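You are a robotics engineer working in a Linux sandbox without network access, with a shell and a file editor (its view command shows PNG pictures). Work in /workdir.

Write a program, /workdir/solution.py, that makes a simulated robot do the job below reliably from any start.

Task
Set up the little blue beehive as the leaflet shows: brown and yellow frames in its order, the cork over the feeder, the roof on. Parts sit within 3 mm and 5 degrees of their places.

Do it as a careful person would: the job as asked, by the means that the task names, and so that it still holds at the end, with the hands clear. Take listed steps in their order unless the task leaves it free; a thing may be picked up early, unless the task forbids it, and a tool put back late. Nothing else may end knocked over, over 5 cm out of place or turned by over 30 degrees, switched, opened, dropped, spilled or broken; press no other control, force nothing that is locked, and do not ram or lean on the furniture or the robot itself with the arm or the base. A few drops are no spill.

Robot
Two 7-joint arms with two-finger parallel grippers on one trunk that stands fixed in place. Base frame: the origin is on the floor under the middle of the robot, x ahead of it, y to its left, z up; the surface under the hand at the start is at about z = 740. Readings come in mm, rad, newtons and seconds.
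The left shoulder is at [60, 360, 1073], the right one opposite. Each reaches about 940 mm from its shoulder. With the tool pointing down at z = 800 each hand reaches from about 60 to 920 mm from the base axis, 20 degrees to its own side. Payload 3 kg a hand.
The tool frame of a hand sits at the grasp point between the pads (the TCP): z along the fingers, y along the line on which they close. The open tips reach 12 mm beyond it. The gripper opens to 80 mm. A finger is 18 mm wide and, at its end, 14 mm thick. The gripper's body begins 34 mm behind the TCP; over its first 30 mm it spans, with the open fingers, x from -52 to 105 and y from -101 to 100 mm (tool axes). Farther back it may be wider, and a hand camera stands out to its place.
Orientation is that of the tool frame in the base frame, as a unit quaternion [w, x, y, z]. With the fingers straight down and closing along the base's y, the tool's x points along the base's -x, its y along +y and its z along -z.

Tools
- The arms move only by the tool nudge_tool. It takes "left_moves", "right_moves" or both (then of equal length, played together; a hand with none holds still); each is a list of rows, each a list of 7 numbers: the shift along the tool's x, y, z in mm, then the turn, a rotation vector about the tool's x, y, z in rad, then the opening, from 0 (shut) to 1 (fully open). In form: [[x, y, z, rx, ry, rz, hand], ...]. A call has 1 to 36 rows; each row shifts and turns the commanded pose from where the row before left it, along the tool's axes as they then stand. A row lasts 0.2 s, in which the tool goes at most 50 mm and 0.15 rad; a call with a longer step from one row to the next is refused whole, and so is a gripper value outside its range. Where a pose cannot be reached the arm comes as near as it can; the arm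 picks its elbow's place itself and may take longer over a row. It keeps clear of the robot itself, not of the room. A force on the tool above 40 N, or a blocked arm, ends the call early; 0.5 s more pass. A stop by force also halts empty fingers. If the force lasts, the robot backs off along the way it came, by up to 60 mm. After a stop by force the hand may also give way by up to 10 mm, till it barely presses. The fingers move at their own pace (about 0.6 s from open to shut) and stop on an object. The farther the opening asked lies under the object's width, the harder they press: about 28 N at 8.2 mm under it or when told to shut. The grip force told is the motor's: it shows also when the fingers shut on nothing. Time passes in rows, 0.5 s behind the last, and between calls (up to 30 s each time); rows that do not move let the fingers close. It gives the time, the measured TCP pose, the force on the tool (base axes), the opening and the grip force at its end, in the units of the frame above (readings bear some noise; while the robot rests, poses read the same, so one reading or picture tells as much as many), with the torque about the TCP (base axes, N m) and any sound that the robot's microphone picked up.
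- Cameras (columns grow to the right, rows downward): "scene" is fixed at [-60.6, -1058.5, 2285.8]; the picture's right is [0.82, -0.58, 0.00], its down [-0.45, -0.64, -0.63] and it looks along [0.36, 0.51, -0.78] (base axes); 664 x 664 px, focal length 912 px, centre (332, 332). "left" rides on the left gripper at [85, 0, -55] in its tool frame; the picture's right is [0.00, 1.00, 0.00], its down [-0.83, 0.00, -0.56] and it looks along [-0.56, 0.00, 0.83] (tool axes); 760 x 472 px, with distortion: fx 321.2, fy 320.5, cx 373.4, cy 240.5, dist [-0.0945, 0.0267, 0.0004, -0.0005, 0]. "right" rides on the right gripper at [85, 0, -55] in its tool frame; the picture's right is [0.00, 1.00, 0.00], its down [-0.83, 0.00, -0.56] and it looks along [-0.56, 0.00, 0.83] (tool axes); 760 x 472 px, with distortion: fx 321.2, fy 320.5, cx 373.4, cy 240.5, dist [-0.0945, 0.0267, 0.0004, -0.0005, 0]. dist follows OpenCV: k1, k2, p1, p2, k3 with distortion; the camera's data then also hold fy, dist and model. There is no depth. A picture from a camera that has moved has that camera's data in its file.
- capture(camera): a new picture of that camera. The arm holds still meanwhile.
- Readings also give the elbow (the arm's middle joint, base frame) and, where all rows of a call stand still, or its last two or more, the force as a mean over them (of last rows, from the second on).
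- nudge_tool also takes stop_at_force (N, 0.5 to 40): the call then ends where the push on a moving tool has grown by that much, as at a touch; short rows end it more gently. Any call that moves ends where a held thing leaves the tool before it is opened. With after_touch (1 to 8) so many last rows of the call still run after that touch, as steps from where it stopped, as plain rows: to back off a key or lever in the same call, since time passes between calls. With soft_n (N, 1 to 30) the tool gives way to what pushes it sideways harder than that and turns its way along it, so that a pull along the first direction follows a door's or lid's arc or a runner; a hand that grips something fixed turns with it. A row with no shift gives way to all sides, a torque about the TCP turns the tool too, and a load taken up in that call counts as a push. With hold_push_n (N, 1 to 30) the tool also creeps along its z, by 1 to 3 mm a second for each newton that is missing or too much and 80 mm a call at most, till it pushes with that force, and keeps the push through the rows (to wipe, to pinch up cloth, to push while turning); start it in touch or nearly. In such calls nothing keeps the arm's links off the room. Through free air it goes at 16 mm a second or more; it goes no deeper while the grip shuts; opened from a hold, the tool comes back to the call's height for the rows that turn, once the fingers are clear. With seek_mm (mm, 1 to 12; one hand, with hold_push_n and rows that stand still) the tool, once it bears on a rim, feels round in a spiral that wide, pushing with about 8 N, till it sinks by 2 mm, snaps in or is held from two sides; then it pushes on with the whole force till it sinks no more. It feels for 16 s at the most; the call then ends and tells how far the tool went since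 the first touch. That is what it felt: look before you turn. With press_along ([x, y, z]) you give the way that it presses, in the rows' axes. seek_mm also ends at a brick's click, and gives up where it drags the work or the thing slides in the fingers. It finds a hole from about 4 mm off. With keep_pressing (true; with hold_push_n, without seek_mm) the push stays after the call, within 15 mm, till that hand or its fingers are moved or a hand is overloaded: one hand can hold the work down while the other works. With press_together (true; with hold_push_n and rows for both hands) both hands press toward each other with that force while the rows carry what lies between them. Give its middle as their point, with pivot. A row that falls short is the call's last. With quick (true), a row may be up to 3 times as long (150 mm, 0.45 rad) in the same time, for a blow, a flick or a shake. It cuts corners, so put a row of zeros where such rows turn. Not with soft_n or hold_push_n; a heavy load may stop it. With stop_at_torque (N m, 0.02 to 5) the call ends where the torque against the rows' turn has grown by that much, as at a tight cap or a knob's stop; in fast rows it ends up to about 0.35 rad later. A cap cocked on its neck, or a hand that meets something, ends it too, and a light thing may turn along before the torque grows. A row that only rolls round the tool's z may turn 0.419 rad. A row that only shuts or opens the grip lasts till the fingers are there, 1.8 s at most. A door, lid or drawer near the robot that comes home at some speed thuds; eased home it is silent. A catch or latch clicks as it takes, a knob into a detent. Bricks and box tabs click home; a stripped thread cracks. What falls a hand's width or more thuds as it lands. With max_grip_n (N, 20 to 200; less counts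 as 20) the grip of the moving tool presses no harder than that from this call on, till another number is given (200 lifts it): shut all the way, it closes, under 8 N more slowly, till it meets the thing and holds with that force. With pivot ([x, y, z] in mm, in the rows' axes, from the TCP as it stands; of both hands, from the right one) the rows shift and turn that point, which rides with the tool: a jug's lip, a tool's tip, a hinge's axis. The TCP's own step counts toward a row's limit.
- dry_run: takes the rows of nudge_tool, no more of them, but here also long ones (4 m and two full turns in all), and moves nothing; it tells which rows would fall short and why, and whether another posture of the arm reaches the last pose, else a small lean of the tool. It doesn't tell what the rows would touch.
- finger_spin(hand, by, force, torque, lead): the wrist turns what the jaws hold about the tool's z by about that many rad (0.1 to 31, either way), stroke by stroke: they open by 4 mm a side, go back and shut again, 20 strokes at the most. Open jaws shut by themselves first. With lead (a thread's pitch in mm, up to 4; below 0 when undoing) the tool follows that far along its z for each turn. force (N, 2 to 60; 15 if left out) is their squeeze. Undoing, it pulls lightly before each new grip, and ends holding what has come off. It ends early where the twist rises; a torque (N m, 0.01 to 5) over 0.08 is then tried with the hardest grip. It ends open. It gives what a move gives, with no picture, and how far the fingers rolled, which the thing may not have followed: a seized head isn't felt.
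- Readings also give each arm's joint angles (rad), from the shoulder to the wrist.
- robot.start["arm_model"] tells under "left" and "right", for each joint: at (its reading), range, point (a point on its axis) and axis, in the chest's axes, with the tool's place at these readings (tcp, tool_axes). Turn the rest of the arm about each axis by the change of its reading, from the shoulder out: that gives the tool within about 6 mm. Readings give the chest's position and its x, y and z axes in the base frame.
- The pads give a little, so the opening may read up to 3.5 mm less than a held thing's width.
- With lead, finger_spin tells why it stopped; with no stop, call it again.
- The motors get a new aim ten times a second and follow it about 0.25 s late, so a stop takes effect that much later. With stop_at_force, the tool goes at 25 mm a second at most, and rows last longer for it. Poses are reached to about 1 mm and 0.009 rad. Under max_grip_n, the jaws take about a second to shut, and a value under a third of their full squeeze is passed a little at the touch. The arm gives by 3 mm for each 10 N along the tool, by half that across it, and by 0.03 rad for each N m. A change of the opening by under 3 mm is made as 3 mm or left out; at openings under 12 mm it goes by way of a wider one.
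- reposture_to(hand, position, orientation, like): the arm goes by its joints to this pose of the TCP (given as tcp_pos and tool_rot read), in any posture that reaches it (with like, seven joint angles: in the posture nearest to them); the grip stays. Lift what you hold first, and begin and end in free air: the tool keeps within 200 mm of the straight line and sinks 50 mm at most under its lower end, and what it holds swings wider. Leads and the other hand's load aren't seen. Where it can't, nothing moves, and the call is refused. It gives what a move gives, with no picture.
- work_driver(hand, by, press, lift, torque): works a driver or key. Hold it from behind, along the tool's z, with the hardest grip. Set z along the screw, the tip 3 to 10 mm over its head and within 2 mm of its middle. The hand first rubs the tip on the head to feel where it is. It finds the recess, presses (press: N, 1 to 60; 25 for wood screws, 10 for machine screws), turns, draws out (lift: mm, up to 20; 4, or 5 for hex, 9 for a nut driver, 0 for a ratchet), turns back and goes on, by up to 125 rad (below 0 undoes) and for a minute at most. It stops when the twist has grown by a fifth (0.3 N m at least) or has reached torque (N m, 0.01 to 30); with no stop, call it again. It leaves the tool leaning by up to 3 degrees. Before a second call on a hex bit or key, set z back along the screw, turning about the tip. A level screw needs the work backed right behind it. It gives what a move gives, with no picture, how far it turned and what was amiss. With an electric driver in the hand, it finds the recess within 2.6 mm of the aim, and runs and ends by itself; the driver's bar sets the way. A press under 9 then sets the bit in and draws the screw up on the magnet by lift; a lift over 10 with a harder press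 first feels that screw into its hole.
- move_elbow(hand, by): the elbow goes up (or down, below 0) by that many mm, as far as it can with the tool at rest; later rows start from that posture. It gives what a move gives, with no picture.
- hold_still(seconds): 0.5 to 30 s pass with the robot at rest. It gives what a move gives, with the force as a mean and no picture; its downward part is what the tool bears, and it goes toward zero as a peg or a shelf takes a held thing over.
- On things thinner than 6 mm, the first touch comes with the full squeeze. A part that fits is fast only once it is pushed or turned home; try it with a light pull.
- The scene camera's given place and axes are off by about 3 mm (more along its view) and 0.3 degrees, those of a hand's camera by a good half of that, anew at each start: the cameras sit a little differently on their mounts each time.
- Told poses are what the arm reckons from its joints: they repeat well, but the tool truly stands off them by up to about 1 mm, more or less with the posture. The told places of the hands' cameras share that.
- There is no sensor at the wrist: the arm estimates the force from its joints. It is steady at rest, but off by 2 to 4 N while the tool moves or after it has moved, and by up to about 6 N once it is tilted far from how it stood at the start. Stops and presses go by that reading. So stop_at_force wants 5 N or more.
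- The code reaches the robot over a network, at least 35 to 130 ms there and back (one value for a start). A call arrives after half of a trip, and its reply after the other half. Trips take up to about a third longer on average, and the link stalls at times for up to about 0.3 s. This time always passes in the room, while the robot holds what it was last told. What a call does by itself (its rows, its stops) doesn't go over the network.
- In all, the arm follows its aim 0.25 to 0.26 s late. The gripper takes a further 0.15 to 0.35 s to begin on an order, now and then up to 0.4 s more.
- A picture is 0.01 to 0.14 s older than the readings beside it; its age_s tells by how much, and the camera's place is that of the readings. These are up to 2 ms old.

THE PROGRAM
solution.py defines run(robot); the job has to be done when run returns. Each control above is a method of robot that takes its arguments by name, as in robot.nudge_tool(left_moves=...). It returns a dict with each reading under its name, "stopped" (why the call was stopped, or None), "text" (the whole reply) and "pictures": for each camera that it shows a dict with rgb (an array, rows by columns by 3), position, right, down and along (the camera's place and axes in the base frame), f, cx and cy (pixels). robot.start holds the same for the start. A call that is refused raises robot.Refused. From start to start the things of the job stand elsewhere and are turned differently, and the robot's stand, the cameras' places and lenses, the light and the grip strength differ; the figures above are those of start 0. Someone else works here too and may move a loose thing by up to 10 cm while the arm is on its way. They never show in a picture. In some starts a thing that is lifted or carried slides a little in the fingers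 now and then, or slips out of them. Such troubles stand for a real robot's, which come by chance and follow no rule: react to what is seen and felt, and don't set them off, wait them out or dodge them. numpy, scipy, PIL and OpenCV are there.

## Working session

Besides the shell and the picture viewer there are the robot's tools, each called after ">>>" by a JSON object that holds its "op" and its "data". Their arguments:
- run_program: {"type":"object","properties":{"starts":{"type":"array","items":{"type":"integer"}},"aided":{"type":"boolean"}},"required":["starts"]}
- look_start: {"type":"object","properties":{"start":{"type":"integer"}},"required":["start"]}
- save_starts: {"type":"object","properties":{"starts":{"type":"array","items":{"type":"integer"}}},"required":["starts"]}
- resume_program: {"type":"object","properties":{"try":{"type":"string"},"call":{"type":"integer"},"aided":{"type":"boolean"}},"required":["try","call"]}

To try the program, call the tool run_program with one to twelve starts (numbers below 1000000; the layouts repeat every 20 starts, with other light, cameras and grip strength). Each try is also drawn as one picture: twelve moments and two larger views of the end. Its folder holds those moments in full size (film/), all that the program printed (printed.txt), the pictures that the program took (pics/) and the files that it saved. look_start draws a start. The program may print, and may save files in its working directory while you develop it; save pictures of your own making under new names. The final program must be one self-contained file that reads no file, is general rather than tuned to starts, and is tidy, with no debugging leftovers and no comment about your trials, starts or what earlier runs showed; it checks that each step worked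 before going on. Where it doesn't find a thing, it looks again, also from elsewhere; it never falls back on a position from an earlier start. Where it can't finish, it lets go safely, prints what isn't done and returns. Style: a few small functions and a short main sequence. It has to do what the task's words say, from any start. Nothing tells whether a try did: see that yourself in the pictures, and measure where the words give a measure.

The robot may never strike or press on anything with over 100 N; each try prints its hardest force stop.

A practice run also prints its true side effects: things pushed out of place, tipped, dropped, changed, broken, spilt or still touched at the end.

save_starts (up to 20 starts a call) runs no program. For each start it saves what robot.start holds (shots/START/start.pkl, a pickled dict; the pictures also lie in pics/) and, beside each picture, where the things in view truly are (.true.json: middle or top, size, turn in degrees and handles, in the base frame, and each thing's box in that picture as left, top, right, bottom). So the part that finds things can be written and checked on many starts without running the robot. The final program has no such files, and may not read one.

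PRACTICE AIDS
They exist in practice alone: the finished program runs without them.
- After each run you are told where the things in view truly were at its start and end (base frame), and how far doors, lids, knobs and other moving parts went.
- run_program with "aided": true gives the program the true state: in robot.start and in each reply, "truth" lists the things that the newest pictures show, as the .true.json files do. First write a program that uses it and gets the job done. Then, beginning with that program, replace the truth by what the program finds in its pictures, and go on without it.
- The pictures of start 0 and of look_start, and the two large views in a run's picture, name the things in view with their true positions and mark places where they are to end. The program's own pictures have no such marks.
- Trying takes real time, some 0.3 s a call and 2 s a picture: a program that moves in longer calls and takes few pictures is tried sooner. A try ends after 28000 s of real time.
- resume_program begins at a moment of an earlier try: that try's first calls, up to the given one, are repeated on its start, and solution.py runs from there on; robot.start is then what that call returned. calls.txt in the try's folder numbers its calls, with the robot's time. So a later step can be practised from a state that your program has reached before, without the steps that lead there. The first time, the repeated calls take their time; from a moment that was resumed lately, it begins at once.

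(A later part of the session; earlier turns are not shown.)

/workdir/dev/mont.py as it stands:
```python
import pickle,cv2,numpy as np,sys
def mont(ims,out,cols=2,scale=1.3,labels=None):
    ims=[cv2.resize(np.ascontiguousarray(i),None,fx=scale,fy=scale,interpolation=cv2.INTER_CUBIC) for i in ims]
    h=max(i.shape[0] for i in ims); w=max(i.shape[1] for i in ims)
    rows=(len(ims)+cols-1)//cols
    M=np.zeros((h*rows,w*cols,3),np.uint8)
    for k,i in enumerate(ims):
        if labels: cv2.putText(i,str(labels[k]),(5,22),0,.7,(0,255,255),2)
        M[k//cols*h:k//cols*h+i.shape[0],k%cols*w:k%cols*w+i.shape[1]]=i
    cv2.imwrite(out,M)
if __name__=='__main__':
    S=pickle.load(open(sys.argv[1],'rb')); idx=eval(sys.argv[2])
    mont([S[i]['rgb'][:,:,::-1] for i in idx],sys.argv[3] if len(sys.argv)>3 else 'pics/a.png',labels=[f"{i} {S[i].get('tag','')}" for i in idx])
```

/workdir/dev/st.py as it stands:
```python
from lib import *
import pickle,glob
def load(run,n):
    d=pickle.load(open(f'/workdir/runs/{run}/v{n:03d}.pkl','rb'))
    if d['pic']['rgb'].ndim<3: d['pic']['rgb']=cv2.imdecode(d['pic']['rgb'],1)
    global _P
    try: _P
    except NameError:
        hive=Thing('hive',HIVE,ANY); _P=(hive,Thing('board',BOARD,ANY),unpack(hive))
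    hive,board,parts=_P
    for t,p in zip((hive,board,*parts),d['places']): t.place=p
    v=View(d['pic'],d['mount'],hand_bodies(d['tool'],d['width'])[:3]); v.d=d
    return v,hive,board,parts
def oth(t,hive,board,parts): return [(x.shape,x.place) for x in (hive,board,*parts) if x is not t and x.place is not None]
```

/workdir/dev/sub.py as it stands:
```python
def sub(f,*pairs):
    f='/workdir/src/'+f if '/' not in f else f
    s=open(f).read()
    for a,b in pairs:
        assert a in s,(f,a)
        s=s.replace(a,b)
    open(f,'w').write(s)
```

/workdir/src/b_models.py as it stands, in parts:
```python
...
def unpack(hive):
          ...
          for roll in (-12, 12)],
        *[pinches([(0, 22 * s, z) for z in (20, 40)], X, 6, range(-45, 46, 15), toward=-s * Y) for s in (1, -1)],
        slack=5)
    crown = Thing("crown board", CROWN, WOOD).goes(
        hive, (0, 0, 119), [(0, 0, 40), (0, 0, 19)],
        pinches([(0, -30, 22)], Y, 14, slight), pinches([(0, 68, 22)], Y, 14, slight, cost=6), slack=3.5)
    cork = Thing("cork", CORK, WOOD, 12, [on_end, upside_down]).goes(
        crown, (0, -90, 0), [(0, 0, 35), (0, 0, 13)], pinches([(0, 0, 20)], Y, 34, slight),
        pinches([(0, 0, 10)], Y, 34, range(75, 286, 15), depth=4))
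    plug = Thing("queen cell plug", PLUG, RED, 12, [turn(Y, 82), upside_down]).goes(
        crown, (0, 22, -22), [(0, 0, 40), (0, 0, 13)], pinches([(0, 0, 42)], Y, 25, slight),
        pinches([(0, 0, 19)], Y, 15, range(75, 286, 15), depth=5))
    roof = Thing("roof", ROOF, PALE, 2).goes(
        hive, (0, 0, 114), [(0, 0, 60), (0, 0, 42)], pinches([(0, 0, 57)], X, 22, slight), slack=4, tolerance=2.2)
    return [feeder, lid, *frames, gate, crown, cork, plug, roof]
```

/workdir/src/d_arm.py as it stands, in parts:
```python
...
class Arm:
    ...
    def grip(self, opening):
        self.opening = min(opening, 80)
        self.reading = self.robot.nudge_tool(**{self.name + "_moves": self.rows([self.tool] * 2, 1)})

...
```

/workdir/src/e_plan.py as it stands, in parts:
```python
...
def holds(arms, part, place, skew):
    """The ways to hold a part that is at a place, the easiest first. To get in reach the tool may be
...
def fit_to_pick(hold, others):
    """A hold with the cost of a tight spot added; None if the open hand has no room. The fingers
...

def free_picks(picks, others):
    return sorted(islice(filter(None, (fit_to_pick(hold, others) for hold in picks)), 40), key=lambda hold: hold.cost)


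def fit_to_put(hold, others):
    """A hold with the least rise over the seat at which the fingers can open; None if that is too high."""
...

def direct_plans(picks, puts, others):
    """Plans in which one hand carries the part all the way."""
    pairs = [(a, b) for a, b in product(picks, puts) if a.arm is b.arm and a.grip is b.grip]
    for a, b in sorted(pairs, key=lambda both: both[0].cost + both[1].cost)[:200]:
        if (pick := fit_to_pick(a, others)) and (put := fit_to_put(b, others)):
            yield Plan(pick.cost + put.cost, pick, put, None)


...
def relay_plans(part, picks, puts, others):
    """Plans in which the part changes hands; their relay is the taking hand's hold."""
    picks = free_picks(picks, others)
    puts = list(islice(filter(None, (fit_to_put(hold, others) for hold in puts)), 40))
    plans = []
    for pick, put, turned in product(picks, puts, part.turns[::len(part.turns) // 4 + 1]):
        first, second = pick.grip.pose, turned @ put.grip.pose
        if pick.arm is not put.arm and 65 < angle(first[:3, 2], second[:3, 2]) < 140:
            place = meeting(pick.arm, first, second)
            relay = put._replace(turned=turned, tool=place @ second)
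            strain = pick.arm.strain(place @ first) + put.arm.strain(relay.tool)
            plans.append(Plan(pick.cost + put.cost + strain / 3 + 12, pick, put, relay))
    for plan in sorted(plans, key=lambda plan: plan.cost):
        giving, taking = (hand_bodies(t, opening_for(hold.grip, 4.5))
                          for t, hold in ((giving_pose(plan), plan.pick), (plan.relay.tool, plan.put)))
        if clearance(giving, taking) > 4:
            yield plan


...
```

```bash
cd /workdir; cat src/f_job.py
```

```text
# ---------------------------------------------------------------- the job

ON_THE_MAT = np.array([3, 3, 0.7, 0.1, 0.1, 1.2])
IN_THE_FINGERS = np.array([2, 0.7, 2, 0.7, 1.5, 0.7])
BULKY = 100  # parts of a greater radius hide the hive from the hand that carries them
AIM_OFFSETS = [(0, 0), *[r * turn(Z, a)[:2, 0] for r in (1.2, 2.4) for a in (180, 0, 90, 270, 45, 225, 135, 315)]]


def off_seat(part, rise=0):
    """The part's pose in the axes of its seat, or of a place some way above that."""
    errors = [inv(part.base.place @ shift(z=rise) @ part.seat) @ part.place @ turned for turned in part.turns]
    return min(errors, key=lambda error: gap(HERE, error)[1])


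def seated(part):
    error, top = off_seat(part), part.shape.bounds[-1] * Z
    offset = apply(error, top)[0] - top
    straight = angle(error[:3, 2], Z) < 8 if part.round else gap(HERE, error)[1] < 4
    return straight and np.hypot(*offset[:2]) < part.tolerance and -5 < offset[2] < 2.5


class Job:
    def __init__(self, robot):
        self.arms = Arm(robot, "left"), Arm(robot, "right")
        self.hive, self.board = Thing("hive", HIVE, ANY), Thing("board", BOARD, ANY)
        self.parts = unpack(self.hive)
        self.hive_moved = False
        self.holder, self.held, self.source = None, None, None
        self.shots, self.shots_before_lift = [], []

    def others(self, thing):
        return [(t.shape, t.place) for t in (self.hive, self.board, *self.parts) if t is not thing and t.place is not None]

    def note(self, thing, place):
        """Notes where a thing is; what is fitted to the hive goes with it."""
        for part in self.parts:
            if thing is self.hive and part.fitted:
                part.place = place @ inv(thing.place) @ part.place
        thing.place = place

    def use(self, arm):
        """Sends the other arm out of the way."""
        for other in self.arms:
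            if other is not arm and not other.parked:
                other.travel(other.home)
        return arm

    # ------------------------------------------------------------ finding things

    def overview(self, arm, attempt):
        """Two views of an arm's half of the table, from other places at each attempt."""
        views = []
        for y in (400, 130):
            x, yaw = ((570, 0), (480, 20), (650, -20))[attempt % 3]
            self.use(arm).travel(shift(x, y * arm.side, 1090) @ turn(Z, yaw) @ turn(Y, 14) @ DOWN)
            views.append(arm.look())
        return views

    def look_around(self, arm, target, height, yaws):
        views = []
        for yaw in yaws:
            self.use(arm).travel(arm.vantage(target, height, yaw))
            views.append(arm.look())
            self.shots = [*self.shots[-3:], (arm, arm.tool, arm.opening, views[-1])]
        return views

    def look_for_changes(self):
        """The last views from before the lift taken anew, showing only what has changed since."""
        views, shots, self.shots_before_lift = [], self.shots_before_lift, []
        for arm, tool, arm.opening, old in shots:
            self.use(arm).travel(tool)
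            views.append(arm.look().keep_changes(old))
        return views

    def look_at(self, thing, attempt=0):
        """Two close views of a thing; the hive is measured too if it is near."""
        arm = min(self.arms, key=lambda a: np.linalg.norm(a.shoulder - thing.middle) + 100 * a.parked)
        height = max(950, thing.heights.max() + 100)
        views = self.look_around(arm, thing.middle, height, np.array([-45, 45]) + (0, -25, 25)[attempt % 3] * arm.side)
        if np.linalg.norm(thing.middle - self.hive.middle) < 150:
            self.follow_base(thing, views)
        return views

    def survey(self):
        """Finds everything that is to be handled."""
        sides = self.find_hive()
        self.find_frames(sides[self.arms[1]])
        for part in sorted(self.parts, key=lambda part: -part.shape.radius):
            if part.place is None:
                self.find(part, sides.get)

    def find_hive(self):
        """Finds the hive, and learns on it how each camera sits on its mount. Gives each arm's overview."""
        for attempt in range(4):
            sides = {arm: self.overview(arm, attempt) for arm in self.arms}
            views = [some[1] for some in sides.values()]
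            guesses = scatter(self.hive, HERE, views, [], np.array([(450, -300), (950, 300)]))
            guesses[:, 2, 3] = MAT
            self.note(self.hive, recognise(self.hive, guesses, views, [], 2 * ON_THE_MAT).place)
            self.hive_moved = not all(self.calibrate(arm, sides[arm]) for arm in reversed(self.arms))
            if not self.hive_moved:
                return sides
        raise Trouble("the hive was not found")

    def calibrate(self, arm, earlier):
        views = self.look_around(arm, self.hive.middle, 1010, np.array([50, -20, -90]) * arm.side)
        inside = [(part.shape, part.place) for part in self.parts if part.fitted]
        mount, place = calibrate(self.hive.place, views, inside)
        place = best_of(rate(self.hive, place @ turn(Z, yaw), views, inside) for yaw in (0, 180)).place
        if min(rate(self.hive, place, [view], inside).quality for view in views) < STILL_THERE:
            return False
        arm.mount = mount
        self.note(self.hive, place)
        for view in earlier:
            view.camera = view.told @ mount
        return True

    def find_frames(self, views):
        """Finds the board with its rack. The three frames in it that look the most yellow are the yellow ones."""
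        def hue(slot):
            bar = apply(slot, np.linspace((-40, 0, 91), (40, 0, 91), 20))
            return np.median([(sample(v.hsv, pixel)[0] + 90) % 360 for v in views for pixel in v.project(bar) if v.covers(pixel)])

        self.board.place = self.hive.place @ shift(41)
        if not self.follow(self.board, views, ON_THE_MAT / 2):
            guesses = jitter(self.board.place, ON_THE_MAT * (15, 15, 0, 0, 0, 5), count=4000)
            self.board.place = recognise(self.board, guesses, views, self.others(self.board), ON_THE_MAT).place
        slots = sorted(self.board.place @ RACK_SLOTS, key=hue)
        slots = [slot for kind in (slots[:3], slots[3:]) for slot in sorted(kind, key=lambda slot: -slot[1, 3])]
        for frame, slot in zip([part for part in self.parts if part.shape is FRAME], slots):
            frame.place = slot

    def find(self, part, views_of):
        """Searches the table for a part, the big ones' or the small ones' half first."""
        matches = []
        for arm in self.arms[::1 if part.shape.radius > BULKY else -1]:
            ends = sorted((-100 * arm.side, 700 * arm.side))
            matches.append(search(part, views_of(arm), self.others(part), np.c_[(330, 950), ends]))
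            if matches[-1].quality > FOUND:
                break
        part.place = best_of(matches).place

    def follow(self, thing, views, spread, frame=None, drops=(), least=STILL_THERE, glimpse=GLIMPSE):
        """Measures a thing near where it was. Tells whether it is still there, as far as can be seen."""
        match = track(thing, views, self.others(thing), spread, frame, drops)
        if match.quality > least and match.shown > glimpse:
            self.note(thing, match.place)
        return match.quality > STILL_THERE or match.shown < glimpse

    def follow_base(self, part, views):
        if not self.follow(self.hive, views, ON_THE_MAT, least=BEYOND_DOUBT, glimpse=5 * GLIMPSE):
            self.hive_moved = True
            raise Trouble("the hive is not where it was")
        if part.base is not self.hive and part.base.fitted:
            self.follow(part.base, views, ON_THE_MAT / 2, glimpse=5 * GLIMPSE)

    def locate(self, part):
        """Measures a part from close by, and tells whether it was found. If it is gone or has been
        lifted, it is searched for around where it was, and by turns all over the table."""
        changes, last = self.look_for_changes(), part.place
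        for attempt in range(10):
            views, others, expected = self.look_at(part, attempt // 2) + changes, self.others(part), part.middle
            match = best_of([recognise(part, jitter(part.place, part.play), views, others, part.play, resting=True),
                             search(part, views, others, around(part, 25))])
            if changes or match.quality < FOUND:
                match = best_of([match, hunt(part, views, others), search(part, views, others, around(part, 150))])
            if match.quality > FOUND:
                part.place = match.place
                if np.linalg.norm(part.middle - expected) < 45:
                    return True
            elif attempt % 2:
                part.place = last
            else:
                self.find(part, lambda arm: self.overview(arm, attempt // 2))
        return False

    def sits(self, part):
        """Looks whether a part that was let go is in its seat."""
        match = track(part, self.look_at(part), self.others(part), part.play / 2)
        if match.quality > STILL_THERE:
            part.place = match.place
        return match.quality > STILL_THERE and seated(part)

    # ------------------------------------------------------------ moving things

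    def plan(self, part):
        for plan in islice(plans(self.arms, part, part.place, self.others(part)), 60):
            poses = [(plan.pick.arm, plan.pick.tool), (plan.put.arm, plan.put.tool)]
            if plan.relay:
                poses += [(plan.pick.arm, giving_pose(plan)), (plan.put.arm, plan.relay.tool)]
            if all(self.use(arm).reaches(tool) for arm, tool in poses):
                return plan
        return None

    def seize(self, part, hold, tool):
        """Takes a last look from close by and shuts the fingers on a part."""
        arm, before = hold.arm, part.place
        arm.opening = opening_for(hold.grip, 4.5)
        arm.travel(tool @ APPROACH)
        spread = part.play * (0.5 if self.holder else (0.5, 0.5, 0.12, 0.1, 0.1, 0.5))
        if not self.follow(part, [arm.look()], spread, shift(*part.middle)) or gap(before, part.place)[0] > 6:
            raise Trouble(f"the {part.name} is not where it was")
        tool = shift(*(part.place - before)[:3] @ inv(before) @ tool[:, 3]) @ tool
        arm.move(tool @ APPROACH, tool, touch=12)
        if gap(arm.tool, tool)[0] > (3 if arm.reading["stopped"] else 6):
            raise Trouble(f"the fingers met something beside the {part.name}")
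        arm.grip(0)
        if arm.width < 1 or not -5 < arm.width - hold.grip.width < 4:
            raise Trouble(f"the fingers missed the {part.name}")
        askew = untwist(inv(arm.tool) @ part.place @ hold.turned @ hold.grip.pose)
        self.holder, self.held = arm, twist(askew * (IN_THE_FINGERS > 1)) @ inv(hold.grip.pose)

    def lift(self, part, pick):
        self.use(pick.arm)
        self.seize(part, pick, pick.tool)
        self.source, self.shots_before_lift = pick.arm.tool @ self.held, self.shots
        if not pick.arm.move(raised(pick.arm.tool), pace=25):
            raise Trouble(f"the {part.name} did not come up with the fingers")

    def sight(self, part):
        """Measures a part in the fingers, and gives the views."""
        arm = self.holder
        views, part.place = [arm.look()], arm.tool @ self.held
        if arm.width < 1:
            raise Trouble(f"the {part.name} has slipped out of the fingers")
        self.follow(part, views, IN_THE_FINGERS, arm.tool, drops=(2, 4, 6))
        self.held = inv(arm.tool) @ part.place
        return views

    def hand_over(self, part, plan):
        giver = self.holder
        giver.travel(giving_pose(plan))
        self.sight(part)
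        self.seize(part, plan.relay, part.place @ plan.relay.turned @ plan.relay.grip.pose)
        self.source = None
        giver.release()
        giver.move(giver.tool @ shift(z=-60))
        self.use(self.holder)

    def put(self, part, hold):
        """Lowers a part by feel from stop to stop, aiming anew at each. Where it catches, it tries a little to the side."""
        def tool_at(stop, offset=(0, 0)):
            return part.base.place @ shift(*offset) @ stop @ seat @ inv(self.held)

        arm, seat, stops = hold.arm, part.seat @ hold.turned, [*part.stops, shift(z=hold.rise or -1)]
        arm.travel(tool_at(stops[0]))
        self.follow_base(part, self.sight(part))
        for above, below in zip(stops, stops[1:]):
            offsets, lean = list(AIM_OFFSETS), np.zeros(2)
            for _ in range(8):
                offset = offsets.pop(np.argmin([np.hypot(*o) - 0.4 * np.dot(o, lean) for o in offsets]))
                arm.move(tool_at(above, offset), touch=15)
                arm.move(tool_at(below, offset), touch=8)
                self.follow_base(part, self.sight(part))
                error = off_seat(part, max(below[2, 3], 0))
                if (apply(error, part.shape.bounds) - part.shape.bounds)[:, 2].max() < part.slack:
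                    break
                lean = unit(error[:2, 2] + 1e-9)
                arm.move(shift(z=3) @ arm.tool, tool_at(above, offset))
                self.sight(part)
            else:
                raise Trouble(f"the {part.name} does not go in")
        arm.release()
        self.holder, part.place = None, part.base.place @ seat

    def set_down(self, part):
        """Lays a part back where it came from, or else on a clear spot."""
        arm = self.use(self.holder)
        arm.move(raised(arm.tool))
        self.sight(part)
        spot = clear_spot(arm, part, self.board.place, self.others(part)) if self.source is None else self.source
        arm.travel(shift(z=110) @ spot @ inv(self.held))
        self.sight(part)
        arm.move(*[shift(z=z) @ spot @ inv(self.held) for z in (110, -3)], touch=8)

    def let_go(self, part):
        """Frees both hands, after setting down what is still held."""
        for arm in sorted(self.arms, key=lambda arm: arm is self.holder):
            if arm is self.holder:
                with suppress(Trouble):
                    self.set_down(part)
                part.place = arm.tool @ self.held
            if arm.opening == 0:
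                arm.release()
        self.holder = None

    def unwedge(self, part):
        """Gets a part out of a tight spot: lifted if any grip is free, or else dragged."""
        others = self.others(part)
        for pick in free_picks(holds(self.arms, part, part.place, 14), others):
            if self.use(pick.arm).reaches(pick.tool):
                self.lift(part, pick)
                self.source = None
                return self.let_go(part)
        for arm, tool, way in drags(self.arms, part, others):
            self.use(arm).grip(0)
            arm.travel(shift(z=15) @ tool)
            arm.move(shift(z=-15) @ tool, touch=6)
            arm.move(shift(*way) @ arm.tool, pace=8, press=5)
            part.place = shift(*way) @ part.place
            return arm.move(raised(arm.tool))
        raise Trouble(f"no hand can get at the {part.name}")

    def bring(self, part):
        """One attempt to bring a part from where it lies to its seat."""
        plan = self.plan(part)
        if plan is None:
            return self.unwedge(part)
        if part.shape.radius > BULKY:
            self.follow_base(part, self.look_around(plan.put.arm, self.hive.middle, 1010, (45, -45)))
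        self.lift(part, plan.pick)
        if plan.relay:
            self.hand_over(part, plan)
        self.put(part, plan.put)
        part.fitted = self.sits(part)

    def install(self, part):
        """Tries until a part is seen to sit in its place."""
        self.shots_before_lift = []
        for _ in range(10):
            try:
                if self.hive_moved:
                    self.find_hive()
                if not self.locate(part):
                    break
                if seated(part):
                    part.fitted = self.sits(part)
                else:
                    self.bring(part)
                if part.fitted:
                    return
            except Trouble as trouble:
                print(f"Setback: {trouble}.")
                self.let_go(part)
        raise Trouble(f"the {part.name} could not be put in its place")


def run(robot):
    job = Job(robot)
    try:
        job.survey()
        for part in job.parts:
            job.install(part)
        print("The hive is set up.")
    except (Trouble, robot.Refused) as trouble:
        print(f"Stopped: {trouble}. Not done: {', '.join(part.name for part in job.parts if not part.fitted)}.")
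    with suppress(Trouble, robot.Refused):
        job.use(None)
```

```bash
cd /workdir; cat dev/debug.py; cat dev/trest.py; cat dev/lib.py | head -60; ls dev runs
```

```text
# ---- development logging
import pickle, time, traceback
np.set_printoptions(suppress=True, precision=1, linewidth=200)
_LOG = open('log.txt', 'w'); _TRUTH = []; _T0 = time.time(); _N = [0]; _STATE = {}
_NAME = {'feeder': 'hive feeder', 'cork': 'cork bung', 'roof': 'hive roof', 'hive': 'hive body', 'brown frame': 'brown comb frame', 'yellow frame': 'yellow foundation frame', 'board': 'hive parts board'}
def _log(*a): print(f'{time.time()-_T0:4.0f}s #{_N[0]}', *a, file=_LOG, flush=True)
def _err(t):
    c = [t.middle - x['centre'] for x in _TRUTH if x['name'] == _NAME.get(t.name, t.name) and 'centre' in x]
    return 'err ' + str(min(c, key=np.linalg.norm).round(1)) if c else ''
def _shot(view, items, label):
    px = [view.project(apply(p, view.edges_of(t.shape, p, _STATE['job'].others(t))[0])) for t, p in items]
    im = np.ascontiguousarray((255 * (np.clip(view.rgb, 0, 255) / 255) ** .8).astype(np.uint8)[:, :, ::-1])
    for q, col in zip(px, ((255, 0, 255), (0, 255, 0), (255, 255, 0))):
        for a in q: cv2.circle(im, tuple(np.int32(a * 16)), 12, col, -1, cv2.LINE_AA, 4)
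    cv2.putText(im, f'{view.n} {label}', (5, 22), 0, .7, (0, 255, 255), 2)
    cv2.imwrite(f'v{view.n:03d}.jpg', im)
class _Robot:
    def __init__(s, r): s.r = r; s.start = r.start; s.Refused = r.Refused; s.pics = 0
    def __getattr__(s, k):
        def f(**kw):
            out = getattr(s.r, k)(**kw); _N[0] += 1
            if k == 'capture': _TRUTH[:] = out.get('truth', []); s.pics += 1; _STATE['pic'] = out['pictures'][kw['camera']]
            if k == 'nudge_tool' and out['stopped']: _log('   STOP', out['stopped'].replace('the force on the tool changed by as much as was asked', 'touch').split(';')[0], kw.get('stop_at_force'))
            if k == 'nudge_tool' and 'short' in out['text']: _log('   SHORT', [l for l in out['text'].split('\n') if 'short' in l])
            if k == 'nudge_tool' and 'sound' in out['text']: _log('   SOUND', [l for l in out['text'].split('\n') if 'sound' in l])
            if k == 'dry_run' and 'short' in out['text']: _log('   dry', out['text'][:150])
            if k == 'reposture_to': _log('   REPOSTURE', out[kw['hand'] + '_joint angles'])
            return out
        return f
def _wrap(cls, name, after=None, before=None):
    f = getattr(cls, name)
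    def g(s, *a, **k):
        if before: before(s, *a, **k)
        try: r = f(s, *a, **k)
        except Trouble as e:
            if not hasattr(e, 'told'): _log('TROUBLE in', name, str(e)[:110]); e.told = 1
            raise
        if after: after(s, r, *a, **k)
        return r
    setattr(cls, name, g)
def _all(j): return (j.hive, j.board, *j.parts)
def _look(s, v):
    v.n = s.robot.pics; _STATE['views'] = (_STATE.get('views', []) + [v])[-2:]
    job = _STATE['job']; pic = dict(_STATE['pic']); pic['rgb'] = cv2.imencode('.png', pic['rgb'])[1]
    pickle.dump(dict(pic=pic, mount=s.mount, tool=s.tool, width=s.width, call=_N[0], truth=list(_TRUTH), arm=s.name, joints=s.reading[s.name + '_joint angles'], places=[t.place for t in _all(job)]), open(f'v{v.n:03d}.pkl', 'wb'))
_wrap(Arm, 'look', _look)
_wrap(Arm, 'unwind', before=lambda s: _log('   UNWIND', s.name, s.reading[s.name + '_joint angles'], s.tool[:3, 3]))
def _q(s, t, views): m = rate(t, t.place, views, s.others(t)); return f'q{m.quality:.2f}/{m.shown:.0f}'
def _pre(s, t, *a, **k): _STATE['before'] = t.middle
def _follow(s, r, t, views, *a, **k):
    if t.name != 'hive' or not r or rate(t, t.place, views, s.others(t)).quality < .4 or np.linalg.norm(t.middle - _STATE['before']) > 1.5: _log(f'   v{views[-1].n} follow', t.name, '' if r else 'FALSE', _q(s, t, views), 'moved', t.middle - _STATE['before'], _err(t))
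    if (t.name != 'hive' and not t.fitted) or not r:
        for v in views: _shot(v, [(t, t.place), (s.hive, s.hive.place)], 'follow ' + t.name)
_wrap(Job, 'follow', _follow, _pre)
def _locate(tag):
    def f(s, r, t):
        vs = _STATE['views']; e = untwist(off_seat(t)) if t.base.place is not None else np.full(6, 99); _log(f'v{vs[-1].n} {tag}', t.name, '' if r else 'FALSE', _q(s, t, vs), t.middle, 'tilt', round(angle(t.place[:3, 2], Z)), _err(t), e if np.linalg.norm(e[:3]) < 40 else '')
        for v in vs: _shot(v, [(t, t.place), (s.hive, s.hive.place)], tag + ' ' + t.name)
    return f
_wrap(Job, 'locate', _locate('LOCATE')); _wrap(Job, 'sits', _locate('SITS'))
def _dump(s, name): pickle.dump(dict(call=_N[0], places=[t.place for t in _all(s)], fitted=[t.fitted for t in _all(s)], mounts=[a.mount for a in s.arms], postures=[a.posture for a in s.arms]), open(name, 'wb'))
def _survey(s, r):
    _log('SURVEY', s.hive.place[:3, 3], s.board.place[:3, 3], [untwist(a.mount) for a in s.arms])
    pickle.dump([t.place for t in _all(s)], open('places.pkl', 'wb')); _STATE['surveyed'] = 1
_wrap(Job, 'survey', _survey)
_wrap(Job, 'install', before=lambda s, t: _dump(s, f'state{s.parts.index(t)}.pkl'))
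_wrap(Job, 'find', lambda s, r, t, v: _log('FIND', t.name, t.middle, round(angle(t.place[:3, 2], Z))) if 'surveyed' in _STATE else 0)
_cal = Job.calibrate
_wrap(Job, 'calibrate', lambda s, r, a, e: _log('  CAL', a.name, r, _q(s, s.hive, _STATE['views'])))
_wrap(Job, 'find_hive', lambda s, r, *a: _log('FIND hive', s.hive.place[:3, 3]) if 'surveyed' in _STATE else 0)
def _show(h): return f"{h.arm.name[0]} c{h.cost:.1f} at{(h.grip.pose[:3,3]).round()} w{h.grip.width} tilt{angle(h.tool[:3,2],-Z):.0f} wr{h.arm.wrist(h.tool)[1]:.0f} st{h.arm.stretch(h.tool):.0f} rise{h.rise}"
_wrap(Job, 'plan', lambda s, p, t: _log('  PLAN', _show(p.pick), '>', _show(p.put), 'RELAY' if p.relay else '') if p else _log('  NO PLAN'))
_wrap(Job, 'unwedge', lambda s, r, t: _log('  UNWEDGED', t.middle))
_wrap(Job, 'set_down', lambda s, r, t: _log('  SET DOWN', t.middle))
_wrap(Job, 'seize', lambda s, r, t, h, *a: _log('  SEIZED width', h.arm.width, 'q3', h.arm.reading[h.arm.name + '_joint angles'][:3]))
_off_seat = off_seat
def off_seat(part, rise=None):
    e = _off_seat(part, rise or 0)
    if rise is not None:
        a = _STATE['job'].holder; top = apply(e, part.shape.bounds[-1] * Z)[0] - part.shape.bounds[-1] * Z
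        _log(f'     at{rise:.0f}', untwist(e), 'top', top[:2], 'high', round((apply(e, part.shape.bounds) - part.shape.bounds)[:, 2].max(), 1), 'F', a.reading[a.name + '_ft_force'])
    return e
for _n in ('put', 'lift', 'hand_over', 'let_go'): _wrap(Job, _n)
_init = Job.__init__
def _job(s, r): _init(s, r); _STATE['job'] = s
Job.__init__ = _job
_run = run
def run(robot):
    try: _run(_Robot(robot))
    except Exception: _log(traceback.format_exc()); print('CRASH')
    _log('END', sum(p.fitted for p in _STATE['job'].parts))
"plans for every part in each of its rests at a clear spot, and from its seat"
from st import *
import time
from multiprocessing import Pool
class R: start=pickle.load(open('/workdir/shots/0/start.pkl','rb'))
arms=Arm(R,'left'),Arm(R,'right')
def show(h): return f"{h.arm.name[0]}{h.cost:.0f} t{angle(h.tool[:3,2],-Z):.0f} w{h.grip.width}"
def one(k):
    _,hive,board,parts=load('014_start19',12); out=[]
    for p in parts[:k]: p.place=p.base.place@p.seat
    t=parts[k]; o=oth(t,hive,board,parts)
    for r,rest in [*enumerate(t.rests),('seat',None)]:
        res=[]
        for yaw,y in ((10,-150),(75,150),(140,-150),(230,0)) if rest is not None else ((0,0),):
            if rest is None: t.place=t.base.place@t.seat
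            else: t.place=turn(Z,yaw)@rest@shift(*-t.shape.middle); t.place=shift(410,y,TABLE-t.heights.min())@t.place
            p=next(plans(arms,t,t.place,o),None); res.append(show(p.pick)+'>'+show(p.put)+('R' if p.relay else '') if p else 'NONE')
        out.append(f'{t.name} {r}: '+' | '.join(res))
    return '\n'.join(out)
with Pool(2) as p: print('\n'.join(p.map(one,eval(sys.argv[1]),1)))
import sys,glob,pickle,json
sys.path.insert(0,'/workdir/dev')
for f in sorted(glob.glob('/workdir/src/*.py')): exec(compile(open(f).read(),f,'exec'),globals())
from mont import mont
np.set_printoptions(suppress=True,precision=2,linewidth=160)
def overlay(view,items,size=640,others=(),pad=1.25,gamma=.75,focus=None):
    px=[view.project(apply(p,view.edges_of(s,p,others)[0])) for s,p in items]
    allp=np.vstack(px) if focus is None else view.project(focus)
    if len(allp)<2: allp=np.array([[0,0],[760,472]])
    c=(allp.min(0)+allp.max(0))/2; k=size/(pad*np.ptp(allp,axis=0).max()+10)
    M=np.float32([[k,0,size/2-c[0]*k],[0,k,size/2-c[1]*k]])
    im=(255*(np.clip(cv2.warpAffine(view.rgb[:,:,::-1].copy(),M,(size,size),flags=cv2.INTER_CUBIC),0,255)/255)**gamma).astype(np.uint8)
    for q in np.vstack(px): cv2.circle(im,tuple(np.int32(((q-c)*k+size/2)*16)),20,(255,0,255),-1,cv2.LINE_AA,4)
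    return im
def refine_planes(shape,obs,reach=2.5,free_pose=False):
    "obs: list of (view, place, others); prints the offset that each axis-aligned face wants"
    keys={}; rows=[]
    E=shape.edges
    for view,place,others in obs:
        P,D=view.edges_of(shape,place,others)
        if not len(P): continue
        idx=[np.argmin(abs(E[:,0]-p).sum(1)+abs(E[:,1]-d).sum(1)) for p,d in zip(P,D)]
        W=apply(place,P); px,n=view.outline(W,D@place[:3,:3].T); off,c=view.nearest_edges(px,n,reach)
        for j,i in enumerate(idx):
            r={}
            for nn in E[i,2:]:
                a=np.argmax(abs(nn))
                if abs(nn[a])>.999: k=('xyz'[a],round(E[i,0,a],2)); v=np.eye(3)[a]
                elif abs(nn[2])<.01: k=('r',round(E[i,0,2]) if abs(E[i,1,2])<.5 else -1); v=nn
                else: continue
                r[keys.setdefault(k,len(keys))]=(view.project(W[j]+.1*place[:3,:3]@v)-px[j])@n[j]/.1
            rows.append((r,off[j],c[j]))
    A=np.zeros((len(rows),len(keys)))
    for i,(r,_,_) in enumerate(rows):
        for k,v in r.items(): A[i,k]=v
    b=np.array([r[1] for r in rows]); w0=np.array([r[2] for r in rows]); x=np.zeros(len(keys))
    for it in range(10):
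        w=w0/np.sqrt(1+((A@x-b)/.5)**2); H=(A*w[:,None]).T@(A*w[:,None])+.05*np.eye(len(keys)); x=np.linalg.solve(H,(A*w[:,None]).T@(b*w))
    sd=np.sqrt(np.diag(np.linalg.inv(H)))
    for a in 'xyzr':
        l=[f"{k[1]:g}>{(k[1] if a!='r' else 0)+x[i]:.1f}{'?' if sd[i]>.5 else ''}" for k,i in sorted(keys.items()) if k[0]==a]
        if l: print('  ',a,' '.join(l))
def joint_mount(items,shots,mount=np.eye(4)):
    "items: list of [shape, place]; refines the places and the mount together"
    views=[View(s,np.eye(4),s.get('bodies',())) for s in shots]; told=[v.camera for v in views]
    for reach in (5,5,3,3,2,2,2,2):
        n=len(items); A=[];b=[]
        for v,t in zip(views,told):
            v.camera=t@mount
            for k,(s,p) in enumerate(items):
                P,D=v.edges_of(s,p,[tuple(i) for j,i in enumerate(items) if j!=k])
                if not len(P): continue
                r,o=edge_equations(v,apply(p,P),D@p[:3,:3].T,np.vstack([p@NUDGES@inv(p),v.camera@inv(NUDGES)@inv(v.camera)]),reach)
                R=np.zeros((len(r),6*n+6)); R[:,6*k:6*k+6]=r[:,:6]; R[:,-6:]=r[:,6:]; A.append(R); b.append(o)
        A.append(np.eye(6*n+6)*.5); b.append(np.zeros(6*n+6))
        x=np.linalg.lstsq(np.vstack(A),np.hstack(b),rcond=None)[0]
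        for k,i in enumerate(items): i[1]=i[1]@twist(x[6*k:6*k+6])
        mount=mount@twist(x[-6:])
    for v,t in zip(views,told): v.camera=t@mount
    return mount,views
dev:
base.py
build.sh
dd.py
debug.py
det.py
det2.py
dims.py
drops.py
dview.py
endchk.py
exp.py
lg
lib.py
meas.py
mkhand.py
mont.py
plan.py
puts.py
resume.py
src_011
st.py
sub.py
t.py
t1.py
t10.py
t2.py
t3.py
t4.py
t5.py
t6.py
t7.py
t8.py
t9.py
tdrop.py
thand.py
tile.py
tplan.py
trest.py
truth.py
vpng.py

runs:
002_start3
003_start3
004_start7
005_start7
006_start0
006_start14
007_start10
007_start15
007_start16
007_start3
007_start6
007_start9
008_start7
009_start3
009_start7
010_start7
011_start0
011_start14
011_start15
011_start3
011_start6
011_start7
012_start0
012_start1
012_start13
012_start14
012_start15
012_start2
012_start3
012_start4
012_start5
012_start6
013_start10
013_start11
013_start12
013_start16
013_start17
013_start18
013_start19
013_start8
013_start9
014_start10
014_start11
014_start12
014_start16
014_start17
014_start18
014_start19
014_start2
014_start8
014_start9
```

```bash
cd /workdir; cat dev/lg; cat dev/drops.py; ls runs/014*19*; tail -50 runs/014*19*/log.txt
```

```text
#!/bin/bash
# lg RUN [from-regex] [lines] [exclude-regex]
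awk -v p="${2:-.}" '$0~p{f=1} f' /workdir/runs/$1/log.txt | sed -E 's/ +/ /g; s/\[ /[/g; s/ \]/]/g; s/stopped in //; s/^ ?[0-9]+s //; s/entrance //; s/queen cell //; s/ frame/F/; s/ hand\)/)/' | grep -vE "${4:-^$}" | cut -c1-150 | head -${3:-60}


# ---- development: drop parts on purpose and record views of where they land
def _drop_all(robot):
    job = Job(robot); job.survey()
    rng = np.random.default_rng(int(abs(job.hive.place[1, 3] * 1000)))
    out = []
    for k, part in enumerate(job.parts):
        try:
            chance = (.5, .6, .3, .7, .7, .7, .9, .9, .7, .35, 1, 1, .35)[k]
            if rng.random() > chance:
                if k != 12 and k != 8 and (part.base is job.hive or part.base.fitted) and job.locate(part): job.bring(part)
                continue
            job.look_around(job.arms[1], job.hive.place[:3, 3] + (0, rng.uniform(-90, 90), 70), 970, (-45, 45))
            if not job.locate(part): continue
            picks = [h for h in free_picks(holds(job.arms, part, part.place, 14), job.others(part))[:5] if job.use(h.arm).reaches(h.tool)]
            plan = job.plan(part) if part.base is job.hive or part.base.fitted else None
            if not picks: continue
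            pick = plan.pick if plan else picks[0]; arm = pick.arm
            job.lift(part, pick)
            seat = (job.hive.place @ part.seat)[:3, 3]
            goal = giving_pose(plan) if plan and plan.relay else plan.put.tool if plan else arm.eased(shift(*seat[:2], 1005) @ pose(arm.tool[:3, :3]), np.r_[seat[:2], 1005])
            rows = arm.rows([raised(goal)], 40); n = int(rng.uniform(0, 1.1) * len(rows)); rows = rows[:n + 2]
            arm.opening = min(80, arm.width + 12)
            for r in rows[n:]: r[6] = arm.opening / 80
            rows += arm.rows([arm.tool] * 2, 1)
            arm.reading = robot.nudge_tool(**{arm.name + '_moves': rows})
            part.place = arm.tool @ job.held; job.holder = None; at = part.place
            part.place = shift(z=tops(part.middle[None, :2], job.others(part))[0] - part.heights.min()) @ part.place
            olds = [s[3].n for s in job.shots_before_lift]
            news = [v.n for v in job.look_for_changes()]
            near = [v.n for v in job.look_around(arm, part.middle, max(980, part.heights.max() + 100), (-45, 45))]
            out.append(dict(k=k, olds=olds, news=news, near=near, at=at, guess=part.place)); pickle.dump(out, open('drops.pkl', 'wb'))
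            _log('DROPPED', part.name, n, len(rows), apply(at, part.shape.middle)[0], _err(part), news)
            part.place = None
        except Trouble as e:
            _log('skip', e); job.hive_moved = False
            with suppress(Trouble): job.let_go(part)
            part.place = None
    job.use(None)
_run = _drop_all
calls.txt
film
film.png
log.txt
pics
places.pkl
printed.txt
solution.py
state0.pkl
state1.pkl
state10.pkl
state11.pkl
state2.pkl
state3.pkl
state4.pkl
state5.pkl
state6.pkl
state7.pkl
state8.pkl
state9.pkl
v001.pkl
v002.pkl
v003.jpg
v003.pkl
v004.jpg
v004.pkl
v005.pkl
v006.pkl
v007.pkl
v008.pkl
v009.pkl
v010.pkl
v011.jpg
v011.pkl
v012.jpg
v012.pkl
v013.jpg
v013.pkl
v014.jpg
v014.pkl
v015.jpg
v015.pkl
v016.jpg
v016.pkl
v017.jpg
v017.pkl
v018.jpg
v018.pkl
v019.jpg
v019.pkl
v020.jpg
v020.pkl
v021.jpg
v021.pkl
v022.jpg
v022.pkl
v023.jpg
v023.pkl
v024.pkl
v025.pkl
v026.pkl
v027.pkl
v028.jpg
v028.pkl
v029.jpg
v029.pkl
v030.jpg
v030.pkl
v031.jpg
v031.pkl
v032.jpg
v032.pkl
v033.jpg
v033.pkl
v034.jpg
v034.pkl
v035.jpg
v035.pkl
v036.pkl
v037.pkl
v038.pkl
v039.pkl
v040.jpg
v040.pkl
v041.jpg
v041.pkl
v042.jpg
v042.pkl
v043.jpg
v043.pkl
v044.jpg
v044.pkl
v045.jpg
v045.pkl
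v046.jpg
v046.pkl
v047.jpg
v047.pkl
v048.jpg
v048.pkl
v049.jpg
v049.pkl
v050.jpg
v050.pkl
v051.jpg
v051.pkl
v052.jpg
v052.pkl
v053.jpg
v053.pkl
v054.jpg
v054.pkl
v055.jpg
v055.pkl
v056.jpg
v056.pkl
v057.jpg
v057.pkl
v058.jpg
v058.pkl
v059.jpg
v059.pkl
v060.jpg
v060.pkl
v061.jpg
v061.pkl
v062.jpg
v062.pkl
v063.jpg
v063.pkl
v064.jpg
v064.pkl
v065.jpg
v065.pkl
v066.jpg
v066.pkl
v067.jpg
v067.pkl
v068.jpg
v068.pkl
v069.jpg
v069.pkl
v070.jpg
v070.pkl
v071.jpg
v071.pkl
v072.jpg
v072.pkl
v073.jpg
v073.pkl
v074.jpg
v074.pkl
v075.jpg
v075.pkl
v076.jpg
v076.pkl
v077.jpg
v077.pkl
v078.jpg
v078.pkl
v079.jpg
v079.pkl
v080.jpg
v080.pkl
v081.jpg
v081.pkl
v082.jpg
v082.pkl
v083.jpg
v083.pkl
v084.jpg
v084.pkl
v085.jpg
v085.pkl
v086.jpg
v086.pkl
v087.jpg
v087.pkl
v088.jpg
v088.pkl
v089.jpg
v089.pkl
v090.jpg
v090.pkl
v091.jpg
v091.pkl
v092.jpg
v092.pkl
v093.jpg
v093.pkl
v094.jpg
v094.pkl
v095.jpg
v095.pkl
v096.jpg
v096.pkl
v097.jpg
v097.pkl
v098.jpg
v098.pkl
v099.jpg
v099.pkl
v100.jpg
v100.pkl
v101.jpg
v101.pkl
v102.jpg
v102.pkl
v103.jpg
v103.pkl
v104.jpg
v104.pkl
v105.jpg
v105.pkl
v106.jpg
v106.pkl
v107.jpg
v107.pkl
v108.jpg
v108.pkl
v109.jpg
v109.pkl
v110.jpg
v110.pkl
v111.jpg
v111.pkl
v112.jpg
v112.pkl
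v113.jpg
v113.pkl
v114.pkl
v115.pkl
v116.jpg
v116.pkl
v117.jpg
v117.pkl
v118.jpg
v118.pkl
v119.jpg
v119.pkl
v120.jpg
v120.pkl
v121.jpg
v121.pkl
v122.jpg
v122.pkl
v123.jpg
v123.pkl
v124.jpg
v124.pkl
v125.jpg
v125.pkl
v126.jpg
v126.pkl
v127.jpg
v127.pkl
v128.jpg
v128.pkl
v129.jpg
v129.pkl
v130.jpg
v130.pkl
v131.jpg
v131.pkl
v132.jpg
v132.pkl
v133.pkl
v134.pkl
v135.pkl
v136.pkl
v137.pkl
v138.pkl
v139.pkl
v140.jpg
v140.pkl
v141.jpg
v141.pkl
v142.jpg
v142.pkl
v143.jpg
v143.pkl
v144.jpg
v144.pkl
v145.pkl
v146.pkl
v147.pkl
v148.pkl
v149.jpg
v149.pkl
v150.jpg
v150.pkl
v151.jpg
v151.pkl
v152.jpg
v152.pkl
v153.jpg
v153.pkl
v154.pkl
v155.pkl
v156.pkl
v157.pkl
v158.jpg
v158.pkl
v159.jpg
v159.pkl
v160.jpg
v160.pkl
v161.jpg
v161.pkl
v162.jpg
v162.pkl
v163.pkl
v164.pkl
v165.pkl
v166.pkl
v167.jpg
v167.pkl
v168.jpg
v168.pkl
v169.jpg
v169.pkl
v170.jpg
v170.pkl
v171.jpg
v171.pkl
v172.pkl
v173.pkl
v174.pkl
v175.pkl
v176.jpg
v176.pkl
v177.jpg
v177.pkl
v178.jpg
v178.pkl
v179.jpg
v179.pkl
v180.jpg
v180.pkl
v181.pkl
v182.pkl
v183.pkl
v184.pkl
v185.jpg
v185.pkl
v186.jpg
v186.pkl
v187.jpg
v187.pkl
v188.jpg
v188.pkl
v189.jpg
v189.pkl
v190.pkl
v191.pkl
v192.pkl
v193.pkl
v194.jpg
v194.pkl
v195.jpg
v195.pkl
v196.jpg
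v196.pkl
v197.jpg
v197.pkl
v198.jpg
v198.pkl
v199.pkl
v200.pkl
v201.pkl
v202.pkl
v203.jpg
v203.pkl
v204.jpg
v204.pkl
v205.jpg
v205.pkl
v206.jpg
v206.pkl
v207.jpg
v207.pkl
v208.pkl
v209.pkl
v210.pkl
v211.pkl
v212.jpg
v212.pkl
v213.jpg
v213.pkl
v214.jpg
v214.pkl
v215.jpg
v215.pkl
v216.jpg
v216.pkl
2753s #543    v171 follow queen cell plug  q0.38/183 moved [ 0.1 -0.   0.1] err [ 0.5 -0.7 -1.5]
2757s #544    STOP stopped in row 5 (left hand): touch 8
2757s #544   SET DOWN [471.5 260.3 873.5]
2758s #546   UNWEDGED [471.6 261.2 761.6]
2835s #558 v177 LOCATE queen cell plug  q0.51/424 [471.7 261.5 761.3] tilt 179 err [ 0.7 -0.5 -1.7] 
2836s #558   NO PLAN
2851s #562    v178 follow queen cell plug  q0.36/207 moved [-0.1 -0.2  0. ] err [ 0.5 -0.8 -1.7]
2852s #564   SEIZED width 14.5 q3 [0.431, 0.354, -0.147]
2856s #567    v179 follow queen cell plug  q0.46/179 moved [0.4 0.1 0.6] err [ 0.8 -0.3 -1.1]
2860s #570    v180 follow queen cell plug  q0.46/180 moved [ 0.  -0.1  0.1] err [ 0.5 -0.5 -0.9]
2864s #571    STOP stopped in row 5 (left hand): touch 8
2864s #571   SET DOWN [471.5 260.5 873.1]
2865s #573   UNWEDGED [471.8 260.9 761.9]
2948s #585 v186 LOCATE queen cell plug  q0.49/424 [471.6 261.1 761.4] tilt 179 err [ 0.6  0.1 -1.6] 
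2949s #585   NO PLAN
2964s #589    v187 follow queen cell plug  q0.36/207 moved [ 0.  -0.2  0. ] err [ 0.6 -0.  -1.6]
2966s #591   SEIZED width 14.3 q3 [0.433, 0.351, -0.15]
2970s #594    v188 follow queen cell plug  q0.40/180 moved [ 0.1 -0.2  0.2] err [ 0.5 -1.2 -1.6]
2975s #597    v189 follow queen cell plug  q0.47/178 moved [0.2 0.7 0.9] err [ 0.9  0.1 -0.7]
2979s #598    STOP stopped in row 5 (left hand): touch 8
2979s #598   SET DOWN [471.9 261.1 874.3]
2981s #600   UNWEDGED [471.8 260.5 762.1]
3073s #612 v195 LOCATE queen cell plug  q0.49/429 [471.6 260.5 761.2] tilt 179 err [ 0.6 -0.5 -1.8] 
3075s #612   NO PLAN
3090s #616    v196 follow queen cell plug  q0.35/210 moved [ 0.  -0.1  0. ] err [ 0.6 -0.6 -1.8]
3091s #618   SEIZED width 14.3 q3 [0.426, 0.353, -0.141]
3095s #621    v197 follow queen cell plug  q0.44/178 moved [0.3 0.3 1. ] err [ 0.2  0.1 -1.1]
3099s #624    v198 follow queen cell plug  q0.45/180 moved [-0.  -0.   0.1] err [ 0.9 -0.5 -0.9]
3102s #625   SET DOWN [471.9 260.5 873.1]
3104s #627   UNWEDGED [470.9 259.8 762. ]
3204s #639 v204 LOCATE queen cell plug  q0.49/424 [471.2 260.1 761.2] tilt 179 err [ 1.2  0.1 -1.8] 
3206s #639   NO PLAN
3222s #643    v205 follow queen cell plug  q0.32/205 moved [ 0.  -0.1  0. ] err [ 1.2 -0.  -1.8]
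3223s #645   SEIZED width 14.5 q3 [0.377, 0.351, -0.101]
3227s #648    v206 follow queen cell plug  q0.41/182 moved [ 0.1 -0.2  0.2] err [ 1.  -0.9 -1.3]
3231s #651    v207 follow queen cell plug  q0.39/180 moved [-0.1  0.2 -0.1] err [ 0.8 -0.2 -1.6]
3234s #652    STOP stopped in row 5 (left hand): touch 8
3234s #652   SET DOWN [471.8 260.8 872.4]
3235s #654   UNWEDGED [471.5 260.4 761.9]
3335s #666 v213 LOCATE queen cell plug  q0.49/430 [471.4 261.  761.5] tilt 179 err [ 0.4  0.  -1.5] 
3336s #666   NO PLAN
3353s #670    v214 follow queen cell plug  q0.35/219 moved [-0.  -0.1  0. ] err [ 0.4 -0.1 -1.5]
3356s #672   SEIZED width 14.3 q3 [0.414, 0.353, -0.134]
3360s #675    v215 follow queen cell plug  q0.44/178 moved [0.5 0.2 0.6] err [ 0.4 -0.8 -0.7]
3365s #678    v216 follow queen cell plug  q0.44/178 moved [-0.  0.  0.] err [ 1.1 -0.7 -0.9]
3368s #679    STOP stopped in row 5 (left hand): touch 8
3368s #679   SET DOWN [472.1 260.3 873.1]
3370s #681   UNWEDGED [471.4 260.7 762.1]
3370s #681 TROUBLE in install the queen cell plug could not be put in its place
3372s #682 END 11
```

```bash
cd /workdir/dev; export OMP_NUM_THREADS=1; cat sub.py; python3 - <<'E'
from sub import sub
sub('e_plan.py',
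('''def free_picks(picks, others):
    return sorted(islice(filter(None, (fit_to_pick(hold, others) for hold in picks)), 40), key=lambda hold: hold.cost)


''',''),
('''def direct_plans(''','''def with_room(ways, fitting, others):
    """The easiest holds that pass a fitting, one for each arm and grip."""
    found = {}
    for hold in ways:
        key = hold.arm, id(hold.grip)
        if len(found) < 40 and key not in found and (fitted := fitting(hold, others)):
            found[key] = fitted
    return sorted(found.values(), key=lambda hold: hold.cost)


def direct_plans('''),
('''    picks = free_picks(picks, others)
    puts = list(islice(filter(None, (fit_to_put(hold, others) for hold in puts)), 40))
    plans = []
    for pick, put, turned in product(picks, puts, part.turns[::len(part.turns) // 4 + 1]):
''','''    picks, puts, plans = with_room(picks, fit_to_pick, others), with_room(puts, fit_to_put, others), []
    for pick, put, turned in product(picks, puts, part.turns[::3 if part.round else 1]):
'''))
sub('f_job.py',('free_picks(holds(self.arms, part, part.place, 14), others)','with_room(holds(self.arms, part, part.place, 14), fit_to_pick, others)'))
sub('b_models.py',('Y, 34, range(75, 286, 15), depth=4','Y, 34, range(75, 181, 15), depth=4'),('Y, 15, range(75, 286, 15), depth=5','Y, 15, range(75, 181, 15), depth=5'))
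E
time python3 trest.py "(0,1,10,11,2,8)"
```

```text
def sub(f,*pairs):
    f='/workdir/src/'+f if '/' not in f else f
    s=open(f).read()
    for a,b in pairs:
        assert a in s,(f,a)
        s=s.replace(a,b)
    open(f,'w').write(s)
feeder 0: r0 t0 w3>r0 t0 w3 | r0 t0 w3>r0 t0 w3 | r0 t0 w3>r0 t0 w3 | r0 t0 w3>r0 t0 w3
feeder 1: l4 t15 w73.5>r1 t7 w3R | l4 t15 w73.5>r1 t7 w3R | l4 t15 w73.5>r1 t7 w3R | l4 t15 w73.5>r1 t7 w3R
feeder 2: r4 t15 w44>l0 t0 w3R | l11 t55 w3>l6 t35 w3 | r7 t55 w3>r6 t35 w3 | l6 t55 w3>l6 t35 w3
feeder 3: l5 t30 w44>r2 t14 w3R | l5 t30 w44>r2 t14 w3R | l5 t30 w44>r2 t14 w3R | l5 t30 w44>r2 t14 w3R
feeder seat: r1 t0 w3>r0 t0 w3
feeder lid 0: r0 t0 w12>r0 t0 w12 | l0 t0 w12>l0 t0 w12 | r0 t0 w12>r0 t0 w12 | r0 t0 w12>r0 t0 w12
feeder lid 1: r5 t23 w44>l0 t0 w12R | r4 t23 w44>l0 t0 w12R | r5 t23 w44>l0 t0 w12R | l4 t23 w44>r0 t0 w12R
feeder lid 2: NONE | NONE | NONE | NONE
feeder lid seat: r0 t0 w12>r0 t0 w12
cork 0: r0 t0 w34>r0 t0 w34 | r0 t0 w34>r0 t0 w34 | r0 t0 w34>r0 t0 w34 | r0 t0 w34>r0 t0 w34
cork 1: r1 t15 w34>l0 t0 w34R | r1 t15 w34>l0 t0 w34R | r1 t15 w34>l0 t0 w34R | l1 t15 w34>r0 t0 w34R
cork 2: l6 t45 w34>r0 t0 w34R | l6 t45 w34>r0 t0 w34R | r6 t45 w34>l0 t0 w34R | l6 t45 w34>r0 t0 w34R
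cork seat: r4 t0 w34>r0 t0 w34
queen cell plug 0: r0 t0 w25>r0 t0 w25 | r0 t0 w25>r0 t0 w25 | r0 t0 w25>r0 t0 w25 | r0 t0 w25>r0 t0 w25
queen cell plug 1: r4 t8 w15>l0 t0 w25R | r4 t8 w15>l0 t0 w25R | r4 t8 w15>l0 t0 w25R | l4 t8 w15>r0 t0 w25R
queen cell plug 2: l5 t45 w15>r0 t0 w25R | l5 t45 w15>r0 t0 w25R | r5 t45 w15>l0 t0 w25R | l5 t45 w15>r0 t0 w25R
queen cell plug seat: r4 t0 w25>r0 t0 w25
brown frame 0: l0 t0 w16>l0 t0 w16 | l0 t0 w16>l0 t0 w16 | l0 t0 w16>l0 t0 w16 | l0 t0 w16>l0 t0 w16
brown frame 1: r6 t0 w9>l0 t7 w16R | r6 t0 w9>l0 t7 w16R | r6 t0 w9>l0 t7 w16R | r6 t0 w9>l0 t7 w16R
brown frame seat: l0 t0 w16>l0 t0 w16
entrance gate 0: r0 t0 w25>r0 t0 w25 | r0 t0 w25>r0 t0 w25 | r0 t0 w25>r0 t0 w25 | l0 t0 w25>l0 t0 w25
entrance gate 1: l1 t3 w50>r0 t0 w25R | l1 t3 w50>r0 t0 w25R | l1 t3 w50>r0 t0 w25R | r1 t3 w50>l0 t0 w25R
entrance gate 2: l1 t20 w50>r0 t0 w25R | l5 t55 w25>l1 t0 w25 | l1 t20 w50>r0 t0 w25R | r1 t20 w50>l0 t0 w25R
entrance gate 3: r11 t0 w50>l1 t0 w25R | l10 t45 w25>l6 t45 w25 | r6 t45 w25>r6 t45 w25 | l6 t45 w25>l6 t45 w25
entrance gate 4: l1 t25 w6>r0 t0 w25R | l2 t29 w6>r0 t0 w25R | l2 t29 w6>r0 t0 w25R | r2 t29 w6>l0 t0 w25R
entrance gate 5: l2 t29 w6>r0 t0 w25R | l2 t29 w6>r0 t0 w25R | l1 t25 w6>r0 t0 w25R | r2 t29 w6>l0 t0 w25R
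entrance gate seat: l0 t0 w25>l0 t0 w25
real	2m6.548s
user	3m10.912s
sys	0m0.290s
```

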